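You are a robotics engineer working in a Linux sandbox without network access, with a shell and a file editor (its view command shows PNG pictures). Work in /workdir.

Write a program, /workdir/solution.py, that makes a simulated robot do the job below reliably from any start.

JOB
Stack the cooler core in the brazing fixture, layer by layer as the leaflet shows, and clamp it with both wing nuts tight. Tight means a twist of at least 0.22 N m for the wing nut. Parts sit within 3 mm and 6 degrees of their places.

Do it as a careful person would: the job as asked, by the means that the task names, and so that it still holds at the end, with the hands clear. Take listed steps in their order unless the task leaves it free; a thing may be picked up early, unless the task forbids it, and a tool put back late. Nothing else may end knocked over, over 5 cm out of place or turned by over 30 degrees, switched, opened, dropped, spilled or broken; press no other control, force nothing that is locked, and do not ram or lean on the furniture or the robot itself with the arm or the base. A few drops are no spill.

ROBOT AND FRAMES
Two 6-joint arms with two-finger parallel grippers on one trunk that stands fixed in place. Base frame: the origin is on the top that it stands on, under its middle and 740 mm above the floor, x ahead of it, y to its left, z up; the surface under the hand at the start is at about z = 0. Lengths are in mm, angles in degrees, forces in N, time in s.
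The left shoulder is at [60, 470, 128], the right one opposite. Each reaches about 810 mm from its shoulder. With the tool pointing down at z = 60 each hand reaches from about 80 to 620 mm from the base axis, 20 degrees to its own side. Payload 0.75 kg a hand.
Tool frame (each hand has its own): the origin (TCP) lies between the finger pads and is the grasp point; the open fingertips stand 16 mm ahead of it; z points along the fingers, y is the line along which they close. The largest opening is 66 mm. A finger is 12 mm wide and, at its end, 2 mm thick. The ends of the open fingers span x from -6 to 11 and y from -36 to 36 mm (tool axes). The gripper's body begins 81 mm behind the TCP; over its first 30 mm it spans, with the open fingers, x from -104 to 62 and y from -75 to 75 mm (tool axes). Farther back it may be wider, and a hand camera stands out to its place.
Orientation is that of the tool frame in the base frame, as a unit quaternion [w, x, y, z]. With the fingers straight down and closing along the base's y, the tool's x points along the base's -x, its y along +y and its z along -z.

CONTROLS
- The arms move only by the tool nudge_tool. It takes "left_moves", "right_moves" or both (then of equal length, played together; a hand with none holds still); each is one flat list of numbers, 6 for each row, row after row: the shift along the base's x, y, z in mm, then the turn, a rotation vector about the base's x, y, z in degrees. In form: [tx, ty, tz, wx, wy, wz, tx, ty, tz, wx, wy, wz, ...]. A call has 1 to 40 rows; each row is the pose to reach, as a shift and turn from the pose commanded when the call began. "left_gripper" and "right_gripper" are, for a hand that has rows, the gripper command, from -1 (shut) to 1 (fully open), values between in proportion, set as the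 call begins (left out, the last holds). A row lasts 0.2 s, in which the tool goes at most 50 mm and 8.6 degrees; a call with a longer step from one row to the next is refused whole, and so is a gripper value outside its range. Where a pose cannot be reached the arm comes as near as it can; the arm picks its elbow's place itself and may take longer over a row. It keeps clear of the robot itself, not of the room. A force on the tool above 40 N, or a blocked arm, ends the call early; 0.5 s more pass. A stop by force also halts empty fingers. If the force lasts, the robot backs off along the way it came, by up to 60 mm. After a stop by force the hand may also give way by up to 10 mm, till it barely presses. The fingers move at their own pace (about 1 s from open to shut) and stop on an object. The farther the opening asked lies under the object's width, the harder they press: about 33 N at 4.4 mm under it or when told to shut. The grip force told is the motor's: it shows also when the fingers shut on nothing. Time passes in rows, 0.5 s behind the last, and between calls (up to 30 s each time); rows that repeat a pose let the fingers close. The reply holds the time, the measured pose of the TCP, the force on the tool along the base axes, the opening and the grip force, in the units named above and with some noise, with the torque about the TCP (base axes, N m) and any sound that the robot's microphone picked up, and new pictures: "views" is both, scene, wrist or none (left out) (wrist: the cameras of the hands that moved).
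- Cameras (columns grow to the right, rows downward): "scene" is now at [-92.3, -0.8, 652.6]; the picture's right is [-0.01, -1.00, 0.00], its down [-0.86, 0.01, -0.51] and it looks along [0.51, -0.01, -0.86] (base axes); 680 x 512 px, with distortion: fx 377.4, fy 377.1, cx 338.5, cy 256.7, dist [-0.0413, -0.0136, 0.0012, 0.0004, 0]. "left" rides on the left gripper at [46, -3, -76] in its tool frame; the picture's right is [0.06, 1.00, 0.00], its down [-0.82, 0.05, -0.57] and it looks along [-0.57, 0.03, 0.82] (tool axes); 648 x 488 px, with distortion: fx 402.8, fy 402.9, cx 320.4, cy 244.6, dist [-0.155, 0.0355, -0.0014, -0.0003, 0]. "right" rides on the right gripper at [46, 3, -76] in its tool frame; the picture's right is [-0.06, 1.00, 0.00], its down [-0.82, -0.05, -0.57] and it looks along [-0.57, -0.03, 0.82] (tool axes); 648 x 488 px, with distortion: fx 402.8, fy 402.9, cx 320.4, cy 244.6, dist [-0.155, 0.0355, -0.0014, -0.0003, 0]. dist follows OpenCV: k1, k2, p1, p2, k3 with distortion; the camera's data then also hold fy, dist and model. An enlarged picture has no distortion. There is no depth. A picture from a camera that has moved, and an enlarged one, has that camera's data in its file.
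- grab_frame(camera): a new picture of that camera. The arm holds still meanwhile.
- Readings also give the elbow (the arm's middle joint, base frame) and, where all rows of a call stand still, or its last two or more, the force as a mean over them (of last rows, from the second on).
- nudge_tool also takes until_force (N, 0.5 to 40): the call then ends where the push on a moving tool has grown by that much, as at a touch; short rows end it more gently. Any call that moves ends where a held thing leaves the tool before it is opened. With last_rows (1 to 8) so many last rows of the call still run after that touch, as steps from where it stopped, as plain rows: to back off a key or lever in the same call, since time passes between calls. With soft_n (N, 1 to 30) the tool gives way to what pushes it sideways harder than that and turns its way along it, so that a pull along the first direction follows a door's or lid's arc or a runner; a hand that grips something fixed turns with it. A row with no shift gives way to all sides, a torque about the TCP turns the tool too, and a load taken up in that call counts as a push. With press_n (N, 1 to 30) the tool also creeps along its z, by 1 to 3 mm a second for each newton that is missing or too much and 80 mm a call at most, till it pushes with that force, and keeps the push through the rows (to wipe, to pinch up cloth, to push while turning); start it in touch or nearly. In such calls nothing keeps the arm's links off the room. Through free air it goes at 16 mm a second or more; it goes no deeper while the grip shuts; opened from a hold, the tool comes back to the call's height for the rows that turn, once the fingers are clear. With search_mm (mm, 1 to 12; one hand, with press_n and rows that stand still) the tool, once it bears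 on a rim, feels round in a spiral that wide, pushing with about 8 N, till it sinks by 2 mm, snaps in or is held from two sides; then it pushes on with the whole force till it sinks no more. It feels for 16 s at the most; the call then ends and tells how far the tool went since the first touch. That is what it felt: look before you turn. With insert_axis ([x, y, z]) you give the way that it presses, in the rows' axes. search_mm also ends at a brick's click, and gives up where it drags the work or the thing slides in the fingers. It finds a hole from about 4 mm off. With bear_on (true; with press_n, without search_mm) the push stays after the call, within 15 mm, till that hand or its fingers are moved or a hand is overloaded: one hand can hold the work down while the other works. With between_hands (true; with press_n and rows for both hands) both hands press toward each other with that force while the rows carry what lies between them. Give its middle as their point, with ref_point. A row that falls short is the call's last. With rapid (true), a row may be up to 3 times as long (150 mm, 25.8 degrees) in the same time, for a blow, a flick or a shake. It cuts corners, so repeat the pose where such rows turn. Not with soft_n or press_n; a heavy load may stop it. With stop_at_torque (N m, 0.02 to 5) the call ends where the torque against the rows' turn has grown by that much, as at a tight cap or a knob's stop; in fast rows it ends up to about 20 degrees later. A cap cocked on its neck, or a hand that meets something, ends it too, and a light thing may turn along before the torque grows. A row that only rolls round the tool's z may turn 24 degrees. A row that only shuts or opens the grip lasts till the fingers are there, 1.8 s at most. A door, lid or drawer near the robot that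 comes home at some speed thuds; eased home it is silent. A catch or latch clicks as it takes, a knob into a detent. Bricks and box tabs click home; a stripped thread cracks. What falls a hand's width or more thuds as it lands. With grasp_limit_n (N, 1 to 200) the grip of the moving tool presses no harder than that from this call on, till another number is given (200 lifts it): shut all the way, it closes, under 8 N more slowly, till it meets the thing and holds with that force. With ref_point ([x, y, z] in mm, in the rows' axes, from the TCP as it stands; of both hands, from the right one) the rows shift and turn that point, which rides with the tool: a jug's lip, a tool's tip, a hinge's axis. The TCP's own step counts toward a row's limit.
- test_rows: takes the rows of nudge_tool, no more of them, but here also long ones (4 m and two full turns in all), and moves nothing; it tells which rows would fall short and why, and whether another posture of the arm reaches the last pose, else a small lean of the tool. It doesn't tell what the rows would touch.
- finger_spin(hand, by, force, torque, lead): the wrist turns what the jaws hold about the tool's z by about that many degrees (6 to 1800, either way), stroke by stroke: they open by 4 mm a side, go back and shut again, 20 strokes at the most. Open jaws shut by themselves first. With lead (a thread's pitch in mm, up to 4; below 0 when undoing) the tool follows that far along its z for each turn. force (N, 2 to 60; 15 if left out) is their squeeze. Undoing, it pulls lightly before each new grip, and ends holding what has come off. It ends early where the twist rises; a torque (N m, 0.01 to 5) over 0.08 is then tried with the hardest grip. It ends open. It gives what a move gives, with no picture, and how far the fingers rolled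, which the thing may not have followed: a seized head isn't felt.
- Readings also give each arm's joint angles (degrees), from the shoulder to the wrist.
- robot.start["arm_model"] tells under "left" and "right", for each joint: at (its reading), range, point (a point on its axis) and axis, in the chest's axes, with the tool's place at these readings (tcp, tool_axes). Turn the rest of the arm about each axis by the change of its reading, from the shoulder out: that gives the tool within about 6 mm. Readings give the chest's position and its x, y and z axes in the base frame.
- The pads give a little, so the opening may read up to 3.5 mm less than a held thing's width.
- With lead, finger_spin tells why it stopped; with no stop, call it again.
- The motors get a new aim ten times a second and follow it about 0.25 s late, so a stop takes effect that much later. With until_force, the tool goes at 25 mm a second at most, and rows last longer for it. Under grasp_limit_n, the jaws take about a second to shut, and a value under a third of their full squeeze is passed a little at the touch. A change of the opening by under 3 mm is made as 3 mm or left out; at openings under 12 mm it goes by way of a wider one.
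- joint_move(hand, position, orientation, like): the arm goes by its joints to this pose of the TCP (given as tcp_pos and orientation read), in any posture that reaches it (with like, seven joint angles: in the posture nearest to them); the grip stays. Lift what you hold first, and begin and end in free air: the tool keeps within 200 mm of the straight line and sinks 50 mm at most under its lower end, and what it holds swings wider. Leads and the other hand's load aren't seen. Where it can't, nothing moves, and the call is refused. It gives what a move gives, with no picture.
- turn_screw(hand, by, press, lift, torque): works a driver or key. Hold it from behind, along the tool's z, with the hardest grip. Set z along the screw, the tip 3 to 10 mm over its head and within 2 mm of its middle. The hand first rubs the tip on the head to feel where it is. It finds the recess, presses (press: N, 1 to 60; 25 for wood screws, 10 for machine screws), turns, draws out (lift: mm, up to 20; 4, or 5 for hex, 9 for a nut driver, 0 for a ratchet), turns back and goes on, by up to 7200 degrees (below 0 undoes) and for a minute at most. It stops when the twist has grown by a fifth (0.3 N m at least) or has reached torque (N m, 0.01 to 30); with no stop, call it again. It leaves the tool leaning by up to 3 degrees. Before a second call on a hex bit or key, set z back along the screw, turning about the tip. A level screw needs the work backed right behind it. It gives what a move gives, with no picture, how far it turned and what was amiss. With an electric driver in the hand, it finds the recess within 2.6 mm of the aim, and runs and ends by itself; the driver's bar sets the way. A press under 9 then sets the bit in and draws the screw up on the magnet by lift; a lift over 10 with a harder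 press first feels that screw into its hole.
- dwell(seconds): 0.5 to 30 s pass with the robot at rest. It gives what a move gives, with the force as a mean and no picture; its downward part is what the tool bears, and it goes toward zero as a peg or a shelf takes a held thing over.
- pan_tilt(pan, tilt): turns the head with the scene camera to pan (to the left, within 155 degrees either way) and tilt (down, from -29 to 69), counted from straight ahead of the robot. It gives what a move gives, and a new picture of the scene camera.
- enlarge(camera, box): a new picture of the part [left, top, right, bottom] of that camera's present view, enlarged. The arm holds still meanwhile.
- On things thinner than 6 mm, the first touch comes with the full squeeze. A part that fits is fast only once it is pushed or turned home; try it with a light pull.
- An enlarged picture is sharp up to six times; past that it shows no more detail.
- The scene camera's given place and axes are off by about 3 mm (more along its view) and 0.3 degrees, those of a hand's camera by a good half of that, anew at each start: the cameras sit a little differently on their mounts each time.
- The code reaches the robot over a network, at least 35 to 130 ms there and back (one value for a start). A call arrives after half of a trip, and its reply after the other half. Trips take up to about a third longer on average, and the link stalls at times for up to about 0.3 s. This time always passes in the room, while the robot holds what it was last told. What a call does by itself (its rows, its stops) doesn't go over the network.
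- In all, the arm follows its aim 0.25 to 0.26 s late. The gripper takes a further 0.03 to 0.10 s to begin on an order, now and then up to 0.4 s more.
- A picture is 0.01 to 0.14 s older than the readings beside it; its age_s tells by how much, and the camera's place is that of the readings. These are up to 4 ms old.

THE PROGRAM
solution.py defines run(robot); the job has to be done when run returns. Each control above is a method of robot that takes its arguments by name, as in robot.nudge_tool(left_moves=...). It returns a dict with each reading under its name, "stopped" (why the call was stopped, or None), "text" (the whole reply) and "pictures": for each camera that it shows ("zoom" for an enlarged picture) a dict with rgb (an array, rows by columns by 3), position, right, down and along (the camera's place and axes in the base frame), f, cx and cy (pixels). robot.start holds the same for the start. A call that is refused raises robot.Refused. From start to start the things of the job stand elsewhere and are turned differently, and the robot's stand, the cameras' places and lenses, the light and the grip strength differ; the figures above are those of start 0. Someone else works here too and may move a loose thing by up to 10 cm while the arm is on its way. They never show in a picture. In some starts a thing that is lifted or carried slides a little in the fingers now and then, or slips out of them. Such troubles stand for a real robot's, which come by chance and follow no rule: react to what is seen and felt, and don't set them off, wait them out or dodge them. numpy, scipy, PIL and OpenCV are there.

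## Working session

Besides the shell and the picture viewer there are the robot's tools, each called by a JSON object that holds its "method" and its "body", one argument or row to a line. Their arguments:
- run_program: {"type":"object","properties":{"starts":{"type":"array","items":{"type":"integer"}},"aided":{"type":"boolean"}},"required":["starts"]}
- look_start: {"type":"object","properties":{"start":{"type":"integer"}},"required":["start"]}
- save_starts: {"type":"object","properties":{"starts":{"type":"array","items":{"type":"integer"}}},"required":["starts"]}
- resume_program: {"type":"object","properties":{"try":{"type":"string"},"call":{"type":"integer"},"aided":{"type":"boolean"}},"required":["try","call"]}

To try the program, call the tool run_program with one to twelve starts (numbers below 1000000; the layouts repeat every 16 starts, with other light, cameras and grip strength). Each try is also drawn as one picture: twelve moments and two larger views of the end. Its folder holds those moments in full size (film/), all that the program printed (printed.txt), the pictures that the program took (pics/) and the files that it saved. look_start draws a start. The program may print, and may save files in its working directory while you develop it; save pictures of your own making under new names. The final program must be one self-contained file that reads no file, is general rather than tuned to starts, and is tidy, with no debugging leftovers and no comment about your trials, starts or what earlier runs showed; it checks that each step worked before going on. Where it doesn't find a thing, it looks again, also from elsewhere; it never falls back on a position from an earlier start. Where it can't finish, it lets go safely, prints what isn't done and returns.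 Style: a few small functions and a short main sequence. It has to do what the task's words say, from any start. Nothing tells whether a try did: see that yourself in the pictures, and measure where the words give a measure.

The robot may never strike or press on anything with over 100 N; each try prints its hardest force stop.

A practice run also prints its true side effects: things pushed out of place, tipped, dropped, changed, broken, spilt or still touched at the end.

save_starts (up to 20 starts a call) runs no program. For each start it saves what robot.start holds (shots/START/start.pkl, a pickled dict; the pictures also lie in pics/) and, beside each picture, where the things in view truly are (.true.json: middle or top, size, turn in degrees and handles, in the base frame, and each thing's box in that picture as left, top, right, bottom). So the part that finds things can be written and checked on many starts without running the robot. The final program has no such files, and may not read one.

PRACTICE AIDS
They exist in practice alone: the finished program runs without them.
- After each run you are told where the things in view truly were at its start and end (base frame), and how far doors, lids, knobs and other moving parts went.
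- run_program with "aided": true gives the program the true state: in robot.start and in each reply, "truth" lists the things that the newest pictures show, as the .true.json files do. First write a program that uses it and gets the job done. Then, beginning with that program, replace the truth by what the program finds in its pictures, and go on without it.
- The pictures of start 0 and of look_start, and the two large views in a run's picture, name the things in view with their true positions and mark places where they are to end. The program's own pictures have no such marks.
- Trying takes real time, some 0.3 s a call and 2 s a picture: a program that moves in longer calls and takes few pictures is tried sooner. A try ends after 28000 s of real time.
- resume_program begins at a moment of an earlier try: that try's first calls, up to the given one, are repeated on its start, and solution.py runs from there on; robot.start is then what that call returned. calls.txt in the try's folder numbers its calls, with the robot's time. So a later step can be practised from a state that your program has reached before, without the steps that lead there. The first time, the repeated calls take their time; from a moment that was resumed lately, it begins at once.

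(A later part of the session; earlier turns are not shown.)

```bash
cd /workdir; cat src/50_arm* src/60_bench*
```

```text
# ---------------------------------------------------------------- the arms

DOWN = frame(turn=(0, 180, 0))
JOINTS = [0, 1, 3, 4, 5, 6]
WAIST, SHOULDER, ELBOW, ROLL, PITCH, SPIN = range(6)
FULL_GAP = 66.0
SCATTER = np.array([0.06, 0.12, 0.08, 0.08, 0.08, 0.08])
STIFFNESS = np.array([150, 150, 150, 20, 20, 20])  # N m a radian
FIRST_DOUBT = spread(1.5, 1.5, 1.5, 2.5, 2.5, 2, [3] * 3, [1.5] * 3, [0.2] * 3)


def pointing_down(x, y, z, yaw=0, lean=0):
    return flat(x, y, z, yaw) @ DOWN @ frame(turn=(0, lean, 0))


class Chain:
    """An arm's links, as its model tells them."""

    def __init__(self, model, chest):
        self.zero, self.limits, self.axes = (np.array(model[key])[JOINTS] for key in ('at', 'range', 'axis'))
        self.limits[ELBOW, 0] = 19
        self.axes /= np.linalg.norm(self.axes, axis=1, keepdims=True)
        self.pivots = np.array(model['point'])[JOINTS] + chest
        self.tool = from_axes(model['tool_axes'], np.add(model['tcp'], chest))
        self.sense = np.sign(self.axes[SPIN] @ self.tool[:3, 2])

    def motion(self, joints):
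        """The tool's pose, and its shift and turn along the base's axes for a degree of each joint."""
        pose, axes, pivots = np.eye(4), [], []
        for axis, pivot, angle in zip(self.axes, self.pivots, joints - self.zero):
            axes.append(pose[:3, :3] @ axis)
            pivots.append(apply(pose, pivot))
            link = frame(turn=axis * angle)
            link[:3, 3] = pivot - link[:3, :3] @ pivot
            pose = pose @ link
        pose = pose @ self.tool
        return pose, np.c_[np.radians(np.cross(axes, pose[:3, 3] - pivots)), axes].T

    def pose(self, joints):
        return self.motion(joints)[0]

    def solve(self, pose, joints=None):
        """The joints for a pose, next to the given ones or else with the elbow up; None if out of reach."""
        if joints is None:
            bearing = pose[:3, 3] - self.pivots[WAIST]
            joints = np.array([np.degrees(np.arctan2(bearing[1], bearing[0])) * self.axes[WAIST, 2], 10, 80, 0, 80, 0])
            start = self.pose(joints)
            joints[SPIN] = step_between(start, pose)[5] * self.sense
        for _ in range(25):
            now, slopes = self.motion(joints)
            step = np.linalg.solve(slopes.T @ slopes + 1e-4 * np.eye(6), slopes.T @ row_between(now, pose))
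            joints = joints + step * min(1, 25 / (np.abs(step).max() + 1e-9))
            if np.abs(step).max() < 1e-3:
                return joints
        return None


class Arm:
    """One arm with its gripper and camera. Its poses are the true ones, in the head camera's map.

    The errors of its readings are six joint offsets, a shift of its foot and six of the camera's mount.
    A joint rests anywhere between two lags behind its aim, and moves only once the aim has passed one.
    """

    def __init__(self, robot, hand):
        self.robot, self.hand, self.side = robot, hand, 1 if hand == 'left' else -1
        self.chain = Chain(robot.start['arm_model'][hand], robot.start['chest position'])
        self.errors, self.doubt = np.zeros(15), FIRST_DOUBT
        self.lags = np.array([(-0.12, 0.18), (-0.05, 0.55), (0, 0.75), (-0.12, 0.2), (-0.2, 0.15), (-0.15, 0.2)])
        self.held, self.hold, self.grip, self.halted, self.asked = None, None, None, False, {}
        self.read(robot.start)
        self.aim = self.joints
        self.mount = inverse(self.chain.tool) @ View(robot.start['pictures'][hand]).pose

    def read(self, reply):
        self.reply, self.gap = reply, reply[f'{self.hand}_finger_gap']
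        told = frame(reply[f'{self.hand}_tcp_pos'])
        told[:3, :3] = Rotation.from_quat(np.roll(reply[f'{self.hand}_orientation'], -1)).as_matrix()
        joints = np.array(reply[f'{self.hand}_joint angles'])[JOINTS]
        pose, slopes = self.chain.motion(joints)
        self.joints = joints + np.linalg.solve(slopes.T @ slopes + np.eye(6), slopes.T @ row_between(pose, told))

    def pose_at(self, joints, errors=None):
        errors = self.errors if errors is None else errors
        return frame(errors[6:9]) @ self.chain.pose(joints + errors[:6])

    @property
    def pose(self):
        return self.pose_at(self.joints)

    def joints_for(self, pose, near=None, spare=1):
        """The readings at which the tool truly has that pose; None if it can't, with some degrees to spare."""
        joints = self.chain.solve(frame(-self.errors[6:9]) @ pose, None if near is None else near + self.errors[:6])
        if joints is None:
            return None
        joints -= self.errors[:6]
        if near is None:
            joints[SPIN] = (joints[SPIN] + 180) % 360 - 180
        room = np.minimum(joints - self.chain.limits[:, 0], self.chain.limits[:, 1] - joints)
        return joints if (room > spare).all() else None

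    def need(self, pose, near=None):
        joints = self.joints_for(pose, near)
        if joints is None:
            raise Trouble(f'the {self.hand} arm does not reach {pose[:3, 3].round()}')
        return joints

    # ------------------------------------------------------------ moving

    def sag(self, joints):
        """How far each joint yields to a weight of 1 N on the tool."""
        return -np.degrees(np.degrees(self.chain.motion(joints)[1][2]) / 1000 / STIFFNESS)

    def strain(self, joints, weight):
        """The torque on the shoulder, in N m, from the arm itself and a weight on the tool."""
        own = np.sin(np.radians(joints[SHOULDER] + np.array([11.3, joints[ELBOW]]))) @ (6.8, 4.15)
        return own + weight * np.radians(self.sag(joints)[SHOULDER]) * STIFFNESS[SHOULDER]

    def lags_at(self, joints):
        """How far each joint rests behind its aim after a turn up and down; both grow with the load."""
        carried = self.sag(joints) * (self.held.weight if self.held else 0)
        own = np.outer(np.arange(6) == SHOULDER, (0.04, 0.235)) * self.strain(joints, 0)
        return self.lags + own + carried[:, None]

    def moves(self, aims):
        """A list of joint aims as the robot's rows."""
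        rows = np.array([row_between(self.chain.pose(self.aim), self.chain.pose(aim)) for aim in aims])
        for before, turn in zip(rows[:, 3:], rows[1:, 3:]):
            if np.linalg.norm(turn - before) > 180:
                turn -= 360 * turn / np.linalg.norm(turn)
        return {f'{self.hand}_moves': rows.ravel().tolist()}

    def meets_body(self, poses):
        """Asks whether the robot would stop the arm short of its own body on a way through some poses."""
        key = poses[-1].round(2).tobytes()
        if key not in self.asked:
            aims = [self.joints_for(pose) for pose in poses]
            self.asked[key] = any(aim is None for aim in aims) or 'body' in self.robot.test_rows(
                **self.moves([*np.linspace(self.aim, aims[0], 5)[1:], *aims[1:]]))['text']
        return self.asked[key]

    def send(self, aims, **options):
        """Plays a list of joint aims, one row each. Gives why the robot stopped, or None."""
        for begin in range(0, len(aims), 20):
            part, lag = aims[begin:begin + 20], self.joints - self.aim
            self.read(self.robot.nudge_tool(**self.moves(part), **options))
            self.aim = part[-1]
            if stopped := self.reply['stopped']:
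                self.aim, self.halted = self.joints - lag, True
            if self.held and ('left the tool' in (stopped or '') or self.gap < self.hold.width / 2):
                lost, self.held = self.held, None
                lost.astray, lost.pose = True, self.pose @ self.grip
                raise Trouble(f'the {lost.kind} slipped out of the {self.hand} hand')
            if stopped:
                return stopped
        return None

    def jump(self, joints):
        """Goes by the joints to an aim that is told outright, so that the aim is known again."""
        pose = self.chain.pose(joints)
        self.read(self.robot.joint_move(
            hand=self.hand, position=pose[:3, 3].tolist(), like=np.insert(joints, 2, 0).tolist(),
            orientation=np.roll(Rotation.from_matrix(pose[:3, :3]).as_quat(), 1).tolist()))
        self.aim, self.halted = joints, False

    def follow(self, path, push=None, **options):
        """Leads the joints along a path of readings with their lags taken up, then slackens the aim against creep.

        Where the tool may touch something, push is how hard it bears down, in N. Elsewhere, what is
        left of the way tells how the lags have changed.
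        """
        turns = np.diff(np.vstack([self.joints, path]), axis=0)
        moving = np.abs(turns).sum(0) > 0.04
        edge = np.arange(6), (turns[-2:].sum(0) < 0).astype(int)
        slack = self.lags_at(path[-1]).mean(1)
        lag, taut = self.joints - self.aim, np.where(moving, self.lags_at(path[-1])[edge], slack)
        taut -= self.sag(path[-1]) * (push or 0)
        shares = np.minimum(np.arange(1, len(path) + 1) / np.ceil(len(path) / 3), 1)
        aims = [joints - lag - (taut - lag) * share for joints, share in zip(path, shares)]
        if stopped := self.send(aims + [aims[-1]] * 3 + [path[-1] - slack], **options):
            raise Trouble(f'the {self.hand} arm was stopped: {stopped}')
        if push is None and not self.halted:
            left = np.clip(self.joints - path[-1], -1, 1) * moving
            self.lags += 0.25 * left[:, None]
            self.lags[edge] += 0.35 * left

    def line(self, goal, pace):
        """The joints along a straight line to a pose, eased at both ends, with rows of up to pace mm."""
        start, row = self.pose, row_between(self.pose, goal)
        count = int(np.ceil(1.57 * max(np.linalg.norm(row[:3]) / pace, np.linalg.norm(row[3:]) / 7)))
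        path = [self.joints]
        for share in eased(count):
            pose = frame(turn=row[3:] * share) @ start
            pose[:3, 3] = start[:3, 3] + row[:3] * share
            path.append(self.need(pose, path[-1]))
        return path[1:]

    def glide(self, goal, pace=25, **options):
        self.follow(self.line(goal, pace), **options)

    def swing(self, start, end):
        """The joints on the way between two postures, never lower than the line between the tool's heights."""
        ends = self.pose_at(start), self.pose_at(end)
        poses = [self.pose_at(start + (end - start) * share) for share in np.linspace(0, 1, 9)]
        rows = np.array([row_between(a, b) for a, b in zip(poses, poses[1:])])
        size = max(np.linalg.norm(rows[:, :3], axis=1).max() / 40, np.linalg.norm(rows[:, 3:], axis=1).max() / 7)
        path = []
        for share in eased(int(np.ceil(1.57 * 8 * size))):
            joints = start + (end - start) * share
            pose = self.pose_at(joints)
            lack = ends[0][2, 3] * (1 - share) + ends[1][2, 3] * share - pose[2, 3]
            higher = self.joints_for(raised(pose, lack), joints) if lack > 0.1 else None
            path.append(joints if higher is None else higher)
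        return path

    def travel(self, goal, **options):
        self.follow(self.swing(self.joints, self.need(goal)), **options)

    def trim(self, goal, within=0.6, rounds=4, **options):
        """Nudges those joints that bring the fingertips nearest to their goal in spite of their scatter."""
        weights = np.array([1, 1, 0.25, 0.5, 0.5, 1])
        for _ in range(rounds):
            error = row_between(self.pose @ frame(TIP), goal @ frame(TIP)) * weights
            if np.linalg.norm(error) < within:
                break
            slopes = self.chain.motion(self.joints + self.errors[:6])[1]
            slopes[:3] += np.radians(np.cross(slopes[3:].T, self.pose[:3, :3] @ TIP)).T
            slopes *= weights[:, None]
            steps = [np.linalg.lstsq(slopes * moving, error, rcond=None)[0] for moving in product((0, 1), repeat=6)]
            step = min(steps[1:], key=lambda step: np.sum((slopes @ step - error) ** 2)
                       + np.sum((slopes * SCATTER * (np.abs(step) > 1e-6)) ** 2))
            self.follow([self.joints + step], **options)

    def reach(self, goal, pace=25, **options):
        self.glide(goal, pace, **options)
        self.trim(goal)

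    @property
    def spin(self):
        """The last joint's angle, counted the way that a nut is screwed on."""
        return self.joints[SPIN] * self.chain.sense

    def spin_to(self, spin, pace, **options):
        """Waits for the jaws, then turns the last joint alone. Gives why the robot stopped, or None."""
        angle = spin - self.spin
        turns = np.r_[0, 0, np.linspace(0, angle, int(np.ceil(abs(angle) / pace)) + 1), angle]
        return self.send(list(self.aim + np.outer(turns * self.chain.sense, np.arange(6) == SPIN)), **options)

    def set_gap(self, gap, **options):
        self.send([self.aim] * 2, **self.jaws(gap), **options)

    def jaws(self, gap):
        return {f'{self.hand}_gripper': float(np.clip(2 * gap / FULL_GAP - 1, -1, 1))}

    def park(self):
        joints = self.need(pointing_down(230, 520 * self.side, 260))
        if np.abs(joints - self.joints).max() > 8:
            self.follow(self.swing(self.joints, joints))
            self.jump(self.aim)

    def stretch(self, poses):
        """How far the wrist is from the shoulder at a pose."""
        return np.linalg.norm(poses[..., :3, 3] - 200 * poses[..., :3, 2] - self.chain.pivots[SHOULDER], axis=-1)

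    # ------------------------------------------------------------ seeing

    def camera(self, errors=None):
        """The hand camera's pose in the tool's frame."""
        errors = self.errors if errors is None else errors
        return frame(errors[9:12], errors[12:]) @ self.mount

    def picture(self):
        """A picture from the hand with the fingers masked; the readings are renewed from its place."""
        view = View(self.robot.grab_frame(camera=self.hand)['pictures'][self.hand])
        self.joints = self.chain.solve(view.pose @ inverse(self.mount), self.joints)
        for body in on_jaws(FINGER, self.gap) + on_jaws(KNUCKLE, self.gap):
            view.cover(apply(inverse(self.camera()), body), 5)
        view.pose = self.pose @ self.camera()
        return view

    def hide_in(self, view):
        """Masks the gripper in a view of the head camera."""
        for body in [*on_jaws(FINGER, self.gap), HAND_RAIL, HAND_BODY * (1, 0.35, 1)]:
            view.cover(apply(inverse(view.pose) @ self.pose, body), 6)
        return view

    def first_pictures(self):
        yield self.robot.start['pictures'][self.hand]
        yield self.robot.grab_frame(camera=self.hand)['pictures'][self.hand]

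    def find_mount(self, picture):
        """Measures how the camera sits on the gripper from where the fingertips show."""
        fingers = Shape(*on_jaws(FINGER, self.gap))

        def scene(x):
            return [(fingers, inverse(self.camera(np.r_[np.zeros(9), x])), 1)]
        self.errors, self.doubt = np.zeros(15), FIRST_DOUBT.copy()
        view, prior = View(picture), self.doubt[9:, 9:]
        view.open[250:] = 0
        fit = Fit([(view, scene)], prior, search(view, scene, prior, (8, 5, 3)))
        if fit.quality() > 0.5:
            self.errors[9:], self.doubt[9:, 9:] = fit.x, fit.covariance + spread([0.15] * 3, [0.02] * 3)
        return fit.quality() > 0.5

    def take_bearings(self, things):
        """Compares a picture with the map and corrects the errors by it. Tells whether they matched."""
        view = self.picture()
        back = inverse(view.pose)
        slopes = np.array([step_between(view.pose, self.pose_at(self.joints, errors) @ self.camera(errors)) / 0.01
                           for errors in self.errors + np.eye(15) / 100]).T
        prior = slopes @ self.doubt @ slopes.T + spread([0.4] * 3, [0.08] * 3)
        marks = [(t.shape, back @ t.pose, 0 if 'fin' in t.kind else 1) for t in things]

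        def scene(x):
            undo = inverse(frame(x[:3], x[3:]))
            return [(shape, undo @ pose, weight) for shape, pose, weight in marks]
        fit = Fit([(view, scene)], prior, search(view, scene, prior))
        if fit.quality() > 0.6:
            gain = self.doubt @ slopes.T @ np.linalg.inv(prior)
            self.errors = self.errors + gain @ fit.x
            self.doubt = self.doubt - gain @ (prior - fit.covariance) @ gain.T
        return fit.quality() > 0.6


def eased(count):
    """Shares of a way, from just past 0 to 1, that begin and end slowly."""
    return (1 - np.cos(np.linspace(0, np.pi, max(count, 1) + 1)[1:])) / 2



# ---------------------------------------------------------------- the bench, and where a hand fits

TRAVEL_HEIGHT, LOOK_HEIGHT = 140, 30
MOST_STRAIN = 11.8  # N m that a shoulder surely lifts
SPARE = np.array([7, 7, 1, 7, 7, 7])  # degrees that a plan leaves to each joint's limit
HALF_TURN = flat(yaw=180)


def both_ways(pose):
    return pose, pose @ HALF_TURN


def lattice(corners, spacing):
    """Points all through a body that is given by its eight corners."""
    points = np.reshape(corners, (2, 2, 2, 3)).astype(float)
    for axis in range(3):
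        ends = np.moveaxis(points, axis, 0)
        count = int(np.linalg.norm(ends[1] - ends[0], axis=-1).max() / spacing[axis]) + 2
        points = np.moveaxis(np.linspace(ends[0], ends[1], count), 0, axis)
    return points.reshape(-1, 3)


FINGER_POINTS = np.vstack([lattice(FINGER, (6, 6, 3)), lattice(KNUCKLE, (7, 7, 30))])
BODY_POINTS = np.vstack([lattice(HAND_CAMERA, (7, 7, 30)), lattice(HAND_BODY, (8, 8, 90))])


class Hold:
    """A way to grip a thing: the tool's pose in its frame, the width between the jaws, and what it costs."""

    def __init__(self, kind, offset, lean, roll=0, crosswise=False, leeway=12):
        self.width = SIZES[kind][not crosswise]
        self.opening = min(self.width + (8 if kind == 'narrow fin' else 14), FULL_GAP)
        roll *= np.degrees(np.arcsin(7.5 / self.opening))
        height = (4.3 if roll else GRIPS[kind][0]) + 5.15 * abs(np.sin(np.radians(lean)))
        self.pose = (flat(yaw=90 * crosswise) @ frame((offset, 0, height), (roll, 0, 0))
                     @ pointing_down(0, 0, 0, 0, lean) @ frame(-TIP))
        self.cost = (lean / 10) ** 2 + (offset / leeway) ** 2 + 6 * bool(roll) + crosswise


def holds(thing, rough, sliding):
    """The holds that suit the fixture, or also rougher ones that only serve to bring a thing nearer; cheapest first."""
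    kind, farthest = thing.kind, 70 if sliding else 60 if rough and thing.astray else 20
    leeway = 40 if sliding else 7 if kind == 'pressure bar' else 12 if farthest == 20 else 20
    offsets = {'wing nut': [-TIP[0]], 'short bar': [0]}.get(kind, np.linspace(-farthest, farthest, 7 if farthest == 60 else 5))
    leans = range(-40, 41, 5) if rough else [0] if kind == 'wing nut' else range(-25, 26, 5)
    rolls = (0, -1, 1) if rough and kind not in ON_RACK else [0]
    found = [Hold(kind, *choice, leeway=leeway) for choice in product(offsets, leans, rolls)]
    if rough and kind == 'short bar':
        found += [Hold(kind, offset, lean, crosswise=True) for offset, lean in product((0, -18, 18), leans)]
    return sorted(found, key=lambda hold: hold.cost)


Plan = namedtuple('Plan', 'cost thing arm hold start end sliding', defaults=[None] * 6)


class Bench:
    """The robot, the things of the job, and a map of how high everything stands."""

    def __init__(self, robot):
        self.robot, self.arms = robot, [Arm(robot, hand) for hand in ('left', 'right')]
        self.head, self.things, self.fixture, self.frame, self.before = None, [], None, None, None
        self.unknown, self.room = np.zeros(MAP_SIZE), np.full(MAP_SIZE, np.inf)

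    def set_up(self):
        """Maps the table and ties both arms to that map."""
        for arm in self.arms:
            arm.park()
            if not any(arm.find_mount(picture) for picture in arm.first_pictures()):
                raise Trouble(f'the {arm.hand} camera does not show its fingers')
        self.head, self.things, self.fixture = Head(self.robot), [], None
        views = self.head.tiles()
        self.head.level(views, take_stock(TopView(views), []))
        self.survey(views)
        if 'fixture' in missing(self.things):
            raise Trouble('the fixture is not to be seen')
        self.fixture = next(thing for thing in self.things if thing.kind == 'fixture')
        if self.fixture.pose[0, 1] < 0:
            self.fixture.pose = self.fixture.pose @ HALF_TURN
        self.check_fixture()
        for arm in self.arms:
            self.calibrate(arm)
        self.frame = apply(self.fixture.pose, self.fixture.shape.points)

    def survey(self, views=None):
        """Maps the table anew with both arms out of the way."""
        for arm in self.arms:
            arm.park()
        top = TopView(views or self.head.tiles())
        self.things = take_stock(top, [thing for thing in self.things if thing.stacked or thing.astray
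                                       or thing is self.fixture or top.likeness(thing.kind, thing.pose) > 0.6])
        self.unknown = grown(top.tallest_unknown(), 2)
        self.room = cv2.distanceTransform((np.maximum(self.unknown, self.heights()) < 100).astype(np.uint8),
                                          cv2.DIST_L2, 5)

    def look_around(self):
        """Looks from above, with the hands' cameras, for the things that the head does not show."""
        for arm in self.arms:
            for x, y, yaw in ((200, 330, 0), (420, 400, 0), (480, 150, 0), (250, 30, 0), (330, 300, -180)):
                pose = pointing_down(x, y * arm.side, 220, yaw * arm.side, 15)
                if missing(self.things) and arm.joints_for(pose, spare=SPARE) is not None:
                    arm.travel(pose)
                    take_stock(TopView([arm.picture()]), self.things)
            arm.park()

    def close_up(self):
        return self.head.close_up(apply(self.fixture.pose, self.fixture.shape.points))

    def overview(self):
        """The whole table and the fixture, in the same two pictures each time, with both arms out of the way."""
        for arm in self.arms:
            arm.park()
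        return [self.head.picture(), self.head.close_up(self.frame)]

    def check_fixture(self):
        locate(self.close_up(), self.fixture, spread(1, 1, 0.3, 0.05, 0.05, 0.5), self.stack())

    def calibrate(self, arm):
        """Lets an arm take its bearings from several sides."""
        (x, y), side = self.fixture.pose[:2, 3], arm.side
        matched = 0
        for place in [(x, y + 130 * side, 230, -90 * side, 0), (x + 140, 200 * side, 200, 0, 0),
                      (x + 30, 330 * side, 180, -90 * side, -15), (x, y + 50 * side, 150, -90 * side, 10),
                      (x + 120, 170 * side, 160, -150 * side, 0), (x + 170, 280 * side, 160, -40 * side, 15)]:
            if arm.joints_for(pointing_down(*place), spare=SPARE) is not None:
                arm.travel(pointing_down(*place))
                matched += arm.take_bearings(self.landmarks())
        arm.park()
        if matched < 3:
            raise Trouble(f'the {arm.hand} arm did not find its bearings')

    def landmarks(self):
        return [thing for thing in self.things if thing.sure and not thing.astray]

    def stack(self):
        return [thing for thing in self.things if thing.stacked]

    def loose(self, kind):
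        """The things of a kind that are yet to be stacked; only those that got away, if there are any."""
        things = [thing for thing in self.things if thing.kind == kind and not thing.stacked]
        return [thing for thing in things if thing.astray] or things

    def heights(self, without=None, sunk=8):
        """The map of the robot and the known things. The base and the stack are sunk, as the fingers touch their tops."""
        bodies, base = [post(x, y, ring) for x, y, rings in ROBOT for ring in rings], SHAPES['fixture'].bodies[0]
        for thing in self.things:
            if thing is not without:
                bodies += [apply(raised(thing.pose, -sunk * (thing.stacked or body is base)), body)
                           for body in thing.shape.bodies]
        heights = np.zeros(MAP_SIZE, np.float32)
        for body in sorted(bodies, key=lambda body: body[:, 2].max()):
            paint(heights, body, body[:, 2].max())
        return grown(heights, 2 if sunk else 0)

    def hover(self, arm, pose):
        """The nearest pose at travelling height, within reach, where the hand has room to turn."""
        shifts = np.array([(x, y, TRAVEL_HEIGHT - pose[2, 3]) for x, y in product(range(-200, 201, 10), repeat=2)])
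        poses = np.repeat(pose[None], len(shifts), 0)
        poses[:, :3, 3] += shifts
        fine = (arm.stretch(poses) < 590) & (self.room[cells(poses[:, :3, 3] - 90 * pose[:3, 2])] > 135)
        return poses[np.argmin(np.linalg.norm(shifts, axis=1) + 1e3 * ~fine)]

    def effort(self, arm, hold, place, rise, heights, weight):
        """What it costs an arm to come down on a place with a weight, the last part straight; inf if it can't."""
        pose = place @ hold.pose
        high = raised(pose, rise)
        if max(arm.stretch(pose), arm.stretch(high)) > 603:
            return np.inf
        hover = self.hover(arm, high)
        postures = [arm.joints_for(p, spare=SPARE) for p in (pose, high, hover)]
        if (any(joints is None or arm.strain(joints, weight) > MOST_STRAIN for joints in postures)
                or np.ptp(postures, axis=0).max() > 100):
            return np.inf
        hand = np.vstack([BODY_POINTS, *on_jaws(FINGER_POINTS, hold.opening)])
        way = [apply(high, hand) + share * (hover - high)[:3, 3] for share in np.linspace(0, 1, 6)]
        points = np.array([apply(pose, hand), *way])
        known, unknown = (ground[cells(points)] > np.maximum(points[..., 2] - 3, 0)
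                          for ground in (heights, self.unknown))
        if known[:, :len(BODY_POINTS)].any():
            return np.inf
        for x, y, rings in ROBOT:
            inward = np.r_[(x, y) - apply(pose, (0, 0, -75))[:2], 0]
            distance = np.linalg.norm(inward)
            if distance < rings[0][1] + 100 and arm.meets_body([hover, *frame(inward * 8 / distance) @ [high, pose]]):
                return np.inf
        straight = max(0, 45 - min(joints[ELBOW] for joints in postures[:2])) / 15
        return straight ** 2 + 30 * known.any() + known.sum() + 4 * unknown.any() + unknown.sum() / 50

    def plan(self, thing, start, goal, rise=LOOK_HEIGHT, rough=False, sliding=False):
        """The cheapest way to carry or slide a thing between two poses."""
        best, heights, weight = Plan(np.inf), self.heights(without=thing), 0 if sliding else thing.weight
        for hold, arm in product(holds(thing, rough, sliding), self.arms):
            if hold.cost >= best.cost:
                break
            starts = [(self.effort(arm, hold, pose, LOOK_HEIGHT, heights, weight), pose) for pose in both_ways(start)]
            if hold.cost + min(map(first, starts)) < best.cost:
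                ends = [(self.effort(arm, hold, pose, rise, heights, weight), pose) for pose in both_ways(goal)]
                for (taking, taken), (leaving, left) in (zip if sliding else product)(starts, ends):
                    best = min(best, Plan(hold.cost + taking + leaving, thing, arm, hold, taken, left, sliding), key=first)
        return best

    def bare(self, thing, margin):
        """A test of whether a thing would have bare table round it at a pose."""
        taken = grown(np.uint8(np.maximum(self.unknown, self.heights(without=thing)) > 0), margin)
        outline = lattice(block(*thing.size), (10, 10, 99))
        return lambda pose: not taken[cells(apply(pose, outline))].any()

    def free_spots(self, thing):
        """Bare places on the table for a thing, those that both arms reach best coming first."""
        spots = [flat(x, y, 0, yaw) for x, y, yaw in product(range(160, 480, 20), range(-300, 301, 20), (0, 45, 90, 135))]
        return sorted(filter(self.bare(thing, 16), spots), key=lambda spot: max(arm.stretch(spot @ DOWN) for arm in self.arms))

    def slides(self, thing):
        """Places to which a thing can be slid over bare table, as near to each arm as may be."""
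        bare, spots = self.bare(thing, 6), []
        for step in circle(0, 0, 0, 10):
            spots += takewhile(bare, (frame(step * count) @ thing.pose for count in range(1, 21)))
        return [spot for arm in self.arms
                for spot in sorted(spots, key=lambda spot: max(arm.stretch(spot @ DOWN), 440))[:9:4]]

    def relays(self, thing):
        """Plans that only bring a thing to a handier place."""
        if thing.weight > 2:
            yield from (self.plan(thing, thing.pose, spot, rough=True, sliding=True) for spot in self.slides(thing))
        if thing.astray:
            yield self.plan(thing, thing.pose, thing.home, rough=True)
        if thing.kind != 'thin sheet':
            yield from (self.plan(thing, thing.pose, spot, rough=True) for spot in self.free_spots(thing)[:40:5])
```

```bash
cd /workdir; cat src/70_handling*
```

```text
# ---------------------------------------------------------------- taking, carrying and leaving things

def approach(bench, arm, pose):
    """Brings a hand to travelling height near a pose, with the other arm out of the way."""
    for other in bench.arms:
        if other is not arm:
            other.park()
    arm.travel(bench.hover(arm, pose))


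def lower(arm, goal, pace=8, within=2, slack=3.5, push=0, **options):
    """Goes down to a pose, bearing down harder while that brings it nearer; it may end up to slack mm above it.

    Gives the push that it took to get there.
    """
    short = np.inf
    for _ in range(4):
        arm.glide(goal, pace, push=push, **options)
        before, short = short, arm.pose[2, 3] - goal[2, 3]
        if short < within:
            return push
        blocked = push > 2 and before - short < 0.7
        push += short / -(arm.chain.motion(arm.joints)[1][2] @ arm.sag(arm.joints))
        if blocked or push > 8:
            break
    if short > max(within + 1.5, slack):
        raise Trouble(f'the {arm.hand} hand met something {short:.0f} mm too early')
    return 0


def rise(bench, arm, height):
    """Goes straight up as far as the arm reaches, to that height at most, and then to travelling height."""
    for lift in np.arange(height - arm.pose[2, 3], 3, -5):
        if arm.joints_for(raised(arm.pose, lift), arm.joints) is not None:
            arm.glide(raised(arm.pose, lift), 15)
            break
    hover = bench.hover(arm, arm.pose)
    if arm.joints_for(hover, arm.joints) is None:
        hover = pointing_down(*hover[:3, 3], yaw_of(hover @ DOWN))
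    arm.glide(hover)
    if arm.halted:
        arm.jump(arm.aim)


def look_at(bench, arm, thing, hold):
    """Brings the open hand close over a thing, and gives the thing as the hand's camera sees it."""
    approach(bench, arm, raised(thing.pose @ hold.pose, LOOK_HEIGHT))
    arm.take_bearings(bench.landmarks())
    seen, others = copy(thing), [other for other in bench.things if other is not thing]
    doubt = spread(4, 4, 1 if thing.sure else 3, 0.3, 0.3, 3) if lies_flat(thing.pose) else ASTRAY
    for _ in range(3):
        aimed = seen.pose
        lower(arm, raised(aimed @ hold.pose, LOOK_HEIGHT), 25, 6, **arm.jaws(FULL_GAP))
        if locate(arm.picture(), seen, doubt, others) is None:
            raise Trouble(f'the {thing.kind} is not where it was')
        if np.abs(step_between(aimed, seen.pose)[[0, 1, 5]]).max() < 4:
            break
    return seen


def sort_plates(bench):
    """Tells the thick plates from the thin sheets by how high their tops lie on the rack."""
    if set(ON_RACK) & set(missing(bench.things)):
        raise Trouble('one of the plates is not to be seen')
    plates, tops = [thing for thing in bench.things if thing.kind in ON_RACK], []
    for plate in plates:
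        plan = bench.plan(plate, plate.pose, plate.pose)
        if plan.arm is None:
            raise Trouble('no arm reaches one of the plates')
        plate.pose = plan.start
        seen = look_at(bench, plan.arm, plate, plan.hold)
        tops.append(seen.pose[2, 3] + seen.size[2])
        plate.pose = flat(*seen.pose[:2, 3], RACK_TOP, yaw_of(seen.pose))
        rise(bench, plan.arm, 0)
    for kind, k in zip(sorted(plate.kind for plate in plates), np.argsort(tops)[::-1]):
        plates[k].kind, plates[k].sure = kind, True
    bench.before = bench.overview()


def take(bench, plan):
    """Grips a thing; the jaws centre and square it."""
    thing, arm, hold = plan.thing, plan.arm, plan.hold
    thing.pose = plan.start
    goal = look_at(bench, arm, thing, hold).pose @ hold.pose
    arm.glide(raised(goal, 18), **arm.jaws(hold.opening))
    lower(arm, goal, slack=7 if thing.kind in ON_RACK else 4)
    arm.trim(raised(goal, max(arm.pose[2, 3] - goal[2, 3], 0)), 1, 3, push=0)
    arm.set_gap(0, grasp_limit_n=GRIPS[thing.kind][1])
    if not -6 < arm.gap - hold.width < 2:
        raise Trouble(f'the jaws closed to {arm.gap:.0f} mm on the {thing.kind}')
    arm.hold, arm.grip = hold, moved(np.eye(4), step_between(arm.pose, goal) * (1, 0, 1, 0, 1, 0)) @ inverse(hold.pose)
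    if plan.sliding:
        arm.glide(raised(plan.end @ inverse(arm.grip), 1), 10, push=0)
    for view in bench.before if not thing.astray else ():
        view.cover(apply(inverse(view.pose) @ thing.pose, thing.shape.points), 3)
    arm.held, thing.astray = thing, False


def check_grip(arm):
    """Measures by the hand's camera how the held thing sits in the fingers. Gives the view and the doubt left."""
    thing, view = arm.held, arm.picture()
    thing.pose = arm.pose @ arm.grip
    closer = copy(view)
    closer.open = view.open | (thing.kind == 'short bar')  # its ends, at the fingers, tell how far off it is
    doubt = locate(closer, thing, spread(3, 1, 2, 0.7, 3, 0.7), must_tell=[int(thing.size[0] > 100)])
    if doubt is None:
        raise Trouble(f'the {thing.kind} does not show between the fingers')
    arm.grip = inverse(arm.pose) @ thing.pose
    return view, doubt


def check_aim(bench, arm):
    """Measures the held thing against the fixture: a long one from the head, a short one from the hand."""
    thing, error = arm.held, spread([0.8] * 3, [0.15] * 3)
    if thing.kind in CRESTS:
        seen = Thing(thing.kind, arm.pose @ arm.grip)
        locate(arm.hide_in(bench.close_up()), seen, spread(3, 1.5, 1, 1, 1, 1.5))
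        arm.grip = arm.grip @ flat(x=step_between(arm.pose @ arm.grip, seen.pose)[0])
        return
    view, doubt = check_grip(arm)
    if thing.size[0] > 100:
        locate(arm.hide_in(bench.close_up()), thing, doubt + error)
    else:
        seen = Thing('fixture', bench.fixture.pose)
        locate(view, seen, error, [thing, *bench.stack()])
        thing.pose = bench.fixture.pose @ inverse(seen.pose) @ thing.pose
    arm.grip = inverse(arm.pose) @ thing.pose


def let_go(bench, arm, height):
    """Stops pushing, opens the fingers a little and draws the hand away upward."""
    arm.follow([arm.joints], push=arm.held.weight / 2)
    thing, arm.held = arm.held, None
    thing.pose = arm.pose @ arm.grip
    arm.set_gap(arm.gap + 11)
    rise(bench, arm, height)


def set_down(bench, arm, spot, sliding=False):
    """Leaves the held thing on the table or the rack."""
    thing, goal = arm.held, spot @ inverse(arm.grip)
    if not sliding:
        approach(bench, arm, raised(goal, LOOK_HEIGHT))
        lower(arm, raised(goal, LOOK_HEIGHT), 25, 6)
        lower(arm, goal, slack=20)
    let_go(bench, arm, goal[2, 3] + LOOK_HEIGHT)
    thing.pose = thing.home = flat(*thing.pose[:2, 3], spot[2, 3], yaw_of(thing.pose))


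def put_back(bench, arm):
    """Leaves the held thing where it came from, or else on a free spot."""
    thing, heights = arm.held, bench.heights(without=arm.held)
    spots = [pose for spot in (thing.home, *bench.free_spots(thing)[:100:5]) for pose in both_ways(spot)]
    set_down(bench, arm, min(spots, key=lambda spot: max(bench.effort(arm, arm.hold, spot, LOOK_HEIGHT, heights, 0), 8)))


def track_down(bench, thing):
    """Finds a thing that got away: roughly by what has changed in the head's pictures, then from a hand as well."""
    evidence, ground = [changes(*pair) for pair in zip(bench.overview(), bench.before)], bench.heights(thing, 0)
    middle = hunt(thing, evidence, ground, thing.pose[:3, 3], 100)[:3, 3]
    views = [bench.head.close_up(middle + block(1, 1, 0) * (max(thing.size) + 40))]
    arm = min(bench.arms, key=lambda arm: arm.stretch(frame(middle) @ DOWN))
    for yaw in (-50, -140):
        approach(bench, arm, flat(*middle, yaw * arm.side) @ pointing_down(-60, 0, 0))
        views.append(arm.picture())
    pose = hunt(thing, evidence + [features(view, thing) for view in views], ground, middle, 40)
    others = [(other.shape, other.pose, 0) for other in bench.things if other is not thing]

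    def scene(view):
        return lambda x: [(shape, inverse(view.pose) @ place, weight)
                          for shape, place, weight in [(thing.shape, moved(pose, x), 1), *others]]
    fit = Fit([(view, scene(view)) for view in views], spread(1, 1, 0.5, 0.1, 0.1, 1) if lies_flat(pose) else ASTRAY / 4)
    if fit.quality() < 0.45:
        raise Trouble(f'the {thing.kind} is not to be found')
    thing.pose = pose if thing.kind in CRESTS else moved(pose, fit.x)


def fetch(bench, kind, goal, clearance):
    """Takes the handiest thing of a kind in a grip that suits the goal, by way of another spot if need be.

    Gives the arm, and the goal turned the way round that suits it.
    """
    if not bench.loose(kind):
        raise Trouble(f'no {kind} is to be seen')
    direct = plan = min((bench.plan(thing, thing.pose, goal, clearance) for thing in bench.loose(kind)), key=first)
    for relay in (relay for thing in bench.loose(kind) if direct.cost > 5 for relay in bench.relays(thing)):
        if relay.cost + 4 < plan.cost:
            cost = relay.cost + 4 + bench.plan(relay.thing, relay.end, goal, clearance).cost
            plan = min(plan, relay._replace(cost=cost), key=first)
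    if plan.arm is None:
        raise Trouble(f'no arm can bring the {kind} to its place')
    take(bench, plan)
    if not plan.sliding:
        rise(bench, plan.arm, plan.arm.pose[2, 3] + LOOK_HEIGHT)
    if plan is direct:
        return plan.arm, plan.end
    set_down(bench, plan.arm, plan.end, plan.sliding)
    return fetch(bench, kind, goal, clearance)


# ---------------------------------------------------------------- the stack

Part = namedtuple('Part', 'kind place way', defaults=[(0, 0), [(0, 0, 0)]])  # in the fixture's frame, on its layer

# First a bar, then the fin, which is brought up to it, then the other bar into the room that is left.
WIDE = [Part('short bar', (75, 0), [(74.5, 0, 1)]),
        Part('wide fin', (1, 0), [(-5.6, 0, 2), (3.5, 0, 1)]),
        Part('short bar', (-75, 0), [(-74.2, 0, 14), (-77.5, 0, 12), (-77, 0, 3), (-75.5, 0, 1)])]
NARROW = [Part('long bar', (0, 22), [(0, 21.5, 1)]),
          Part('narrow fin', (0, -7.5), [(0, -7.5, 0.5)]),
          Part('long bar', (0, -22), [(0, -21.2, 15), (0, -22.8, 12), (0, -22.5, 1)])]
PLATE, SHEET = [Part('thick plate')], [Part('thin sheet')]
LAYERS = [PLATE, WIDE, SHEET, NARROW, SHEET, WIDE, PLATE, [Part('graphite block')], [Part('pressure bar')]]


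def line_up(bench, arm, pose):
    """Brings the held thing to a pose just over the studs, and makes sure by the cameras that it is there."""
    approach(bench, arm, pose @ inverse(arm.grip))
    if arm.held.kind not in CRESTS:
        check_grip(arm)
    arm.reach(pose @ inverse(arm.grip))
    for _ in range(4):
        check_aim(bench, arm)
        error = step_between(pose, arm.pose @ arm.grip)
        arm.trim(pose @ inverse(arm.grip))
        if np.abs(error[[0, 1, 5]] * (1, 1, 1.5)).max() < 1.2:
            return
    raise Trouble(f'the {arm.held.kind} does not come to rest over its place')


def lies_at(thing, place):
    """Whether a thing's pose, either way round, is as near to its place as the cameras can tell."""
    limits = [4.5 if length <= 10 else 2.8 for length in thing.size[:2]] + [2.5, 6, 3, 4]
    if thing.kind in CRESTS:
        limits[1] = 8
    return any((np.abs(step_between(place, pose)) < limits).all() for pose in both_ways(thing.pose))


def push_fin_home(bench, level):
    """Pushes the narrow fin up to the first long bar with the shut fingers."""
    fin = next(thing for thing in bench.stack() if thing.kind == 'narrow fin')
    middle = bench.fixture.pose @ flat(0, 0, level + 1)
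    plan, push = bench.plan(fin, middle, middle), 0
    poses = [frame(middle[:3, :3] @ (0, y, z)) @ plan.start @ plan.hold.pose
             for y, z in ((-34, 20), (-34, 0), (-25, 0), (-16.5, 0), (-22, 2))]
    approach(bench, plan.arm, poses[0])
    lower(plan.arm, poses[0], 25, 6, **plan.arm.jaws(0))
    for pose in poses[1:]:
        push = lower(plan.arm, pose, 4, slack=5, push=push)
    rise(bench, plan.arm, STUD_TOP + 25)
    fin.pose = middle @ flat(0, 1, -1)


def lay_in(bench, part, level):
    """Brings a part and lowers it, along the points of its way, onto the layer whose top is at that level."""
    crowded = part is NARROW[-1]  # the fin leaves no room for a finger, so the bar drops the last bit
    if crowded:
        push_fin_home(bench, level)
    planned = bench.fixture.pose @ flat(*part.way[0][:2], level + 4 - min(GRIPS[part.kind][0], 0))
    arm, entry = fetch(bench, part.kind, planned, STUD_TOP + 1 - level)
    thing, turn, push = arm.held, inverse(planned) @ entry, 0
    line_up(bench, arm, raised(entry, STUD_TOP + 1 - level))
    lowest = max(0, (9.7 if crowded else 0.7) - apply(inverse(arm.grip), FINGER[[0, 4]])[:, 2].min())
    for count, (x, y, z) in enumerate(part.way):
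        pose = bench.fixture.pose @ flat(x, y, level + max(z, lowest)) @ turn @ inverse(arm.grip)
        push = lower(arm, pose, 3 if count else 8, slack=3.5 if crowded else 5.5, push=push)
        if part.kind in ('short bar', 'long bar') and count in (0, len(part.way) - 1):
            arm.trim(pose, 0.8, 3, push=push)
    let_go(bench, arm, STUD_TOP + 25)
    return thing


def stack_part(bench, part, level):
    """Lays a part in its place and checks by the head camera that it lies there, unless it has dropped right into it."""
    place = bench.fixture.pose @ flat(*part.place, level)
    dropped_in = next((thing for thing in bench.loose(part.kind) if lies_at(thing, place)), None)
    thing = dropped_in or lay_in(bench, part, level)
    views, thing.pose = bench.overview(), place
    if not dropped_in:
        shows = locate(views[1], thing, spread(2, 2, 1, 1, 1, 1.5), [*bench.stack(), bench.fixture]) is not None
        if not (shows and lies_at(thing, place)):
            thing.astray = True
            raise Trouble(f'the {part.kind} does not lie in its place')
    bench.before, thing.pose, thing.stacked, thing.astray = views, place, True, False
```

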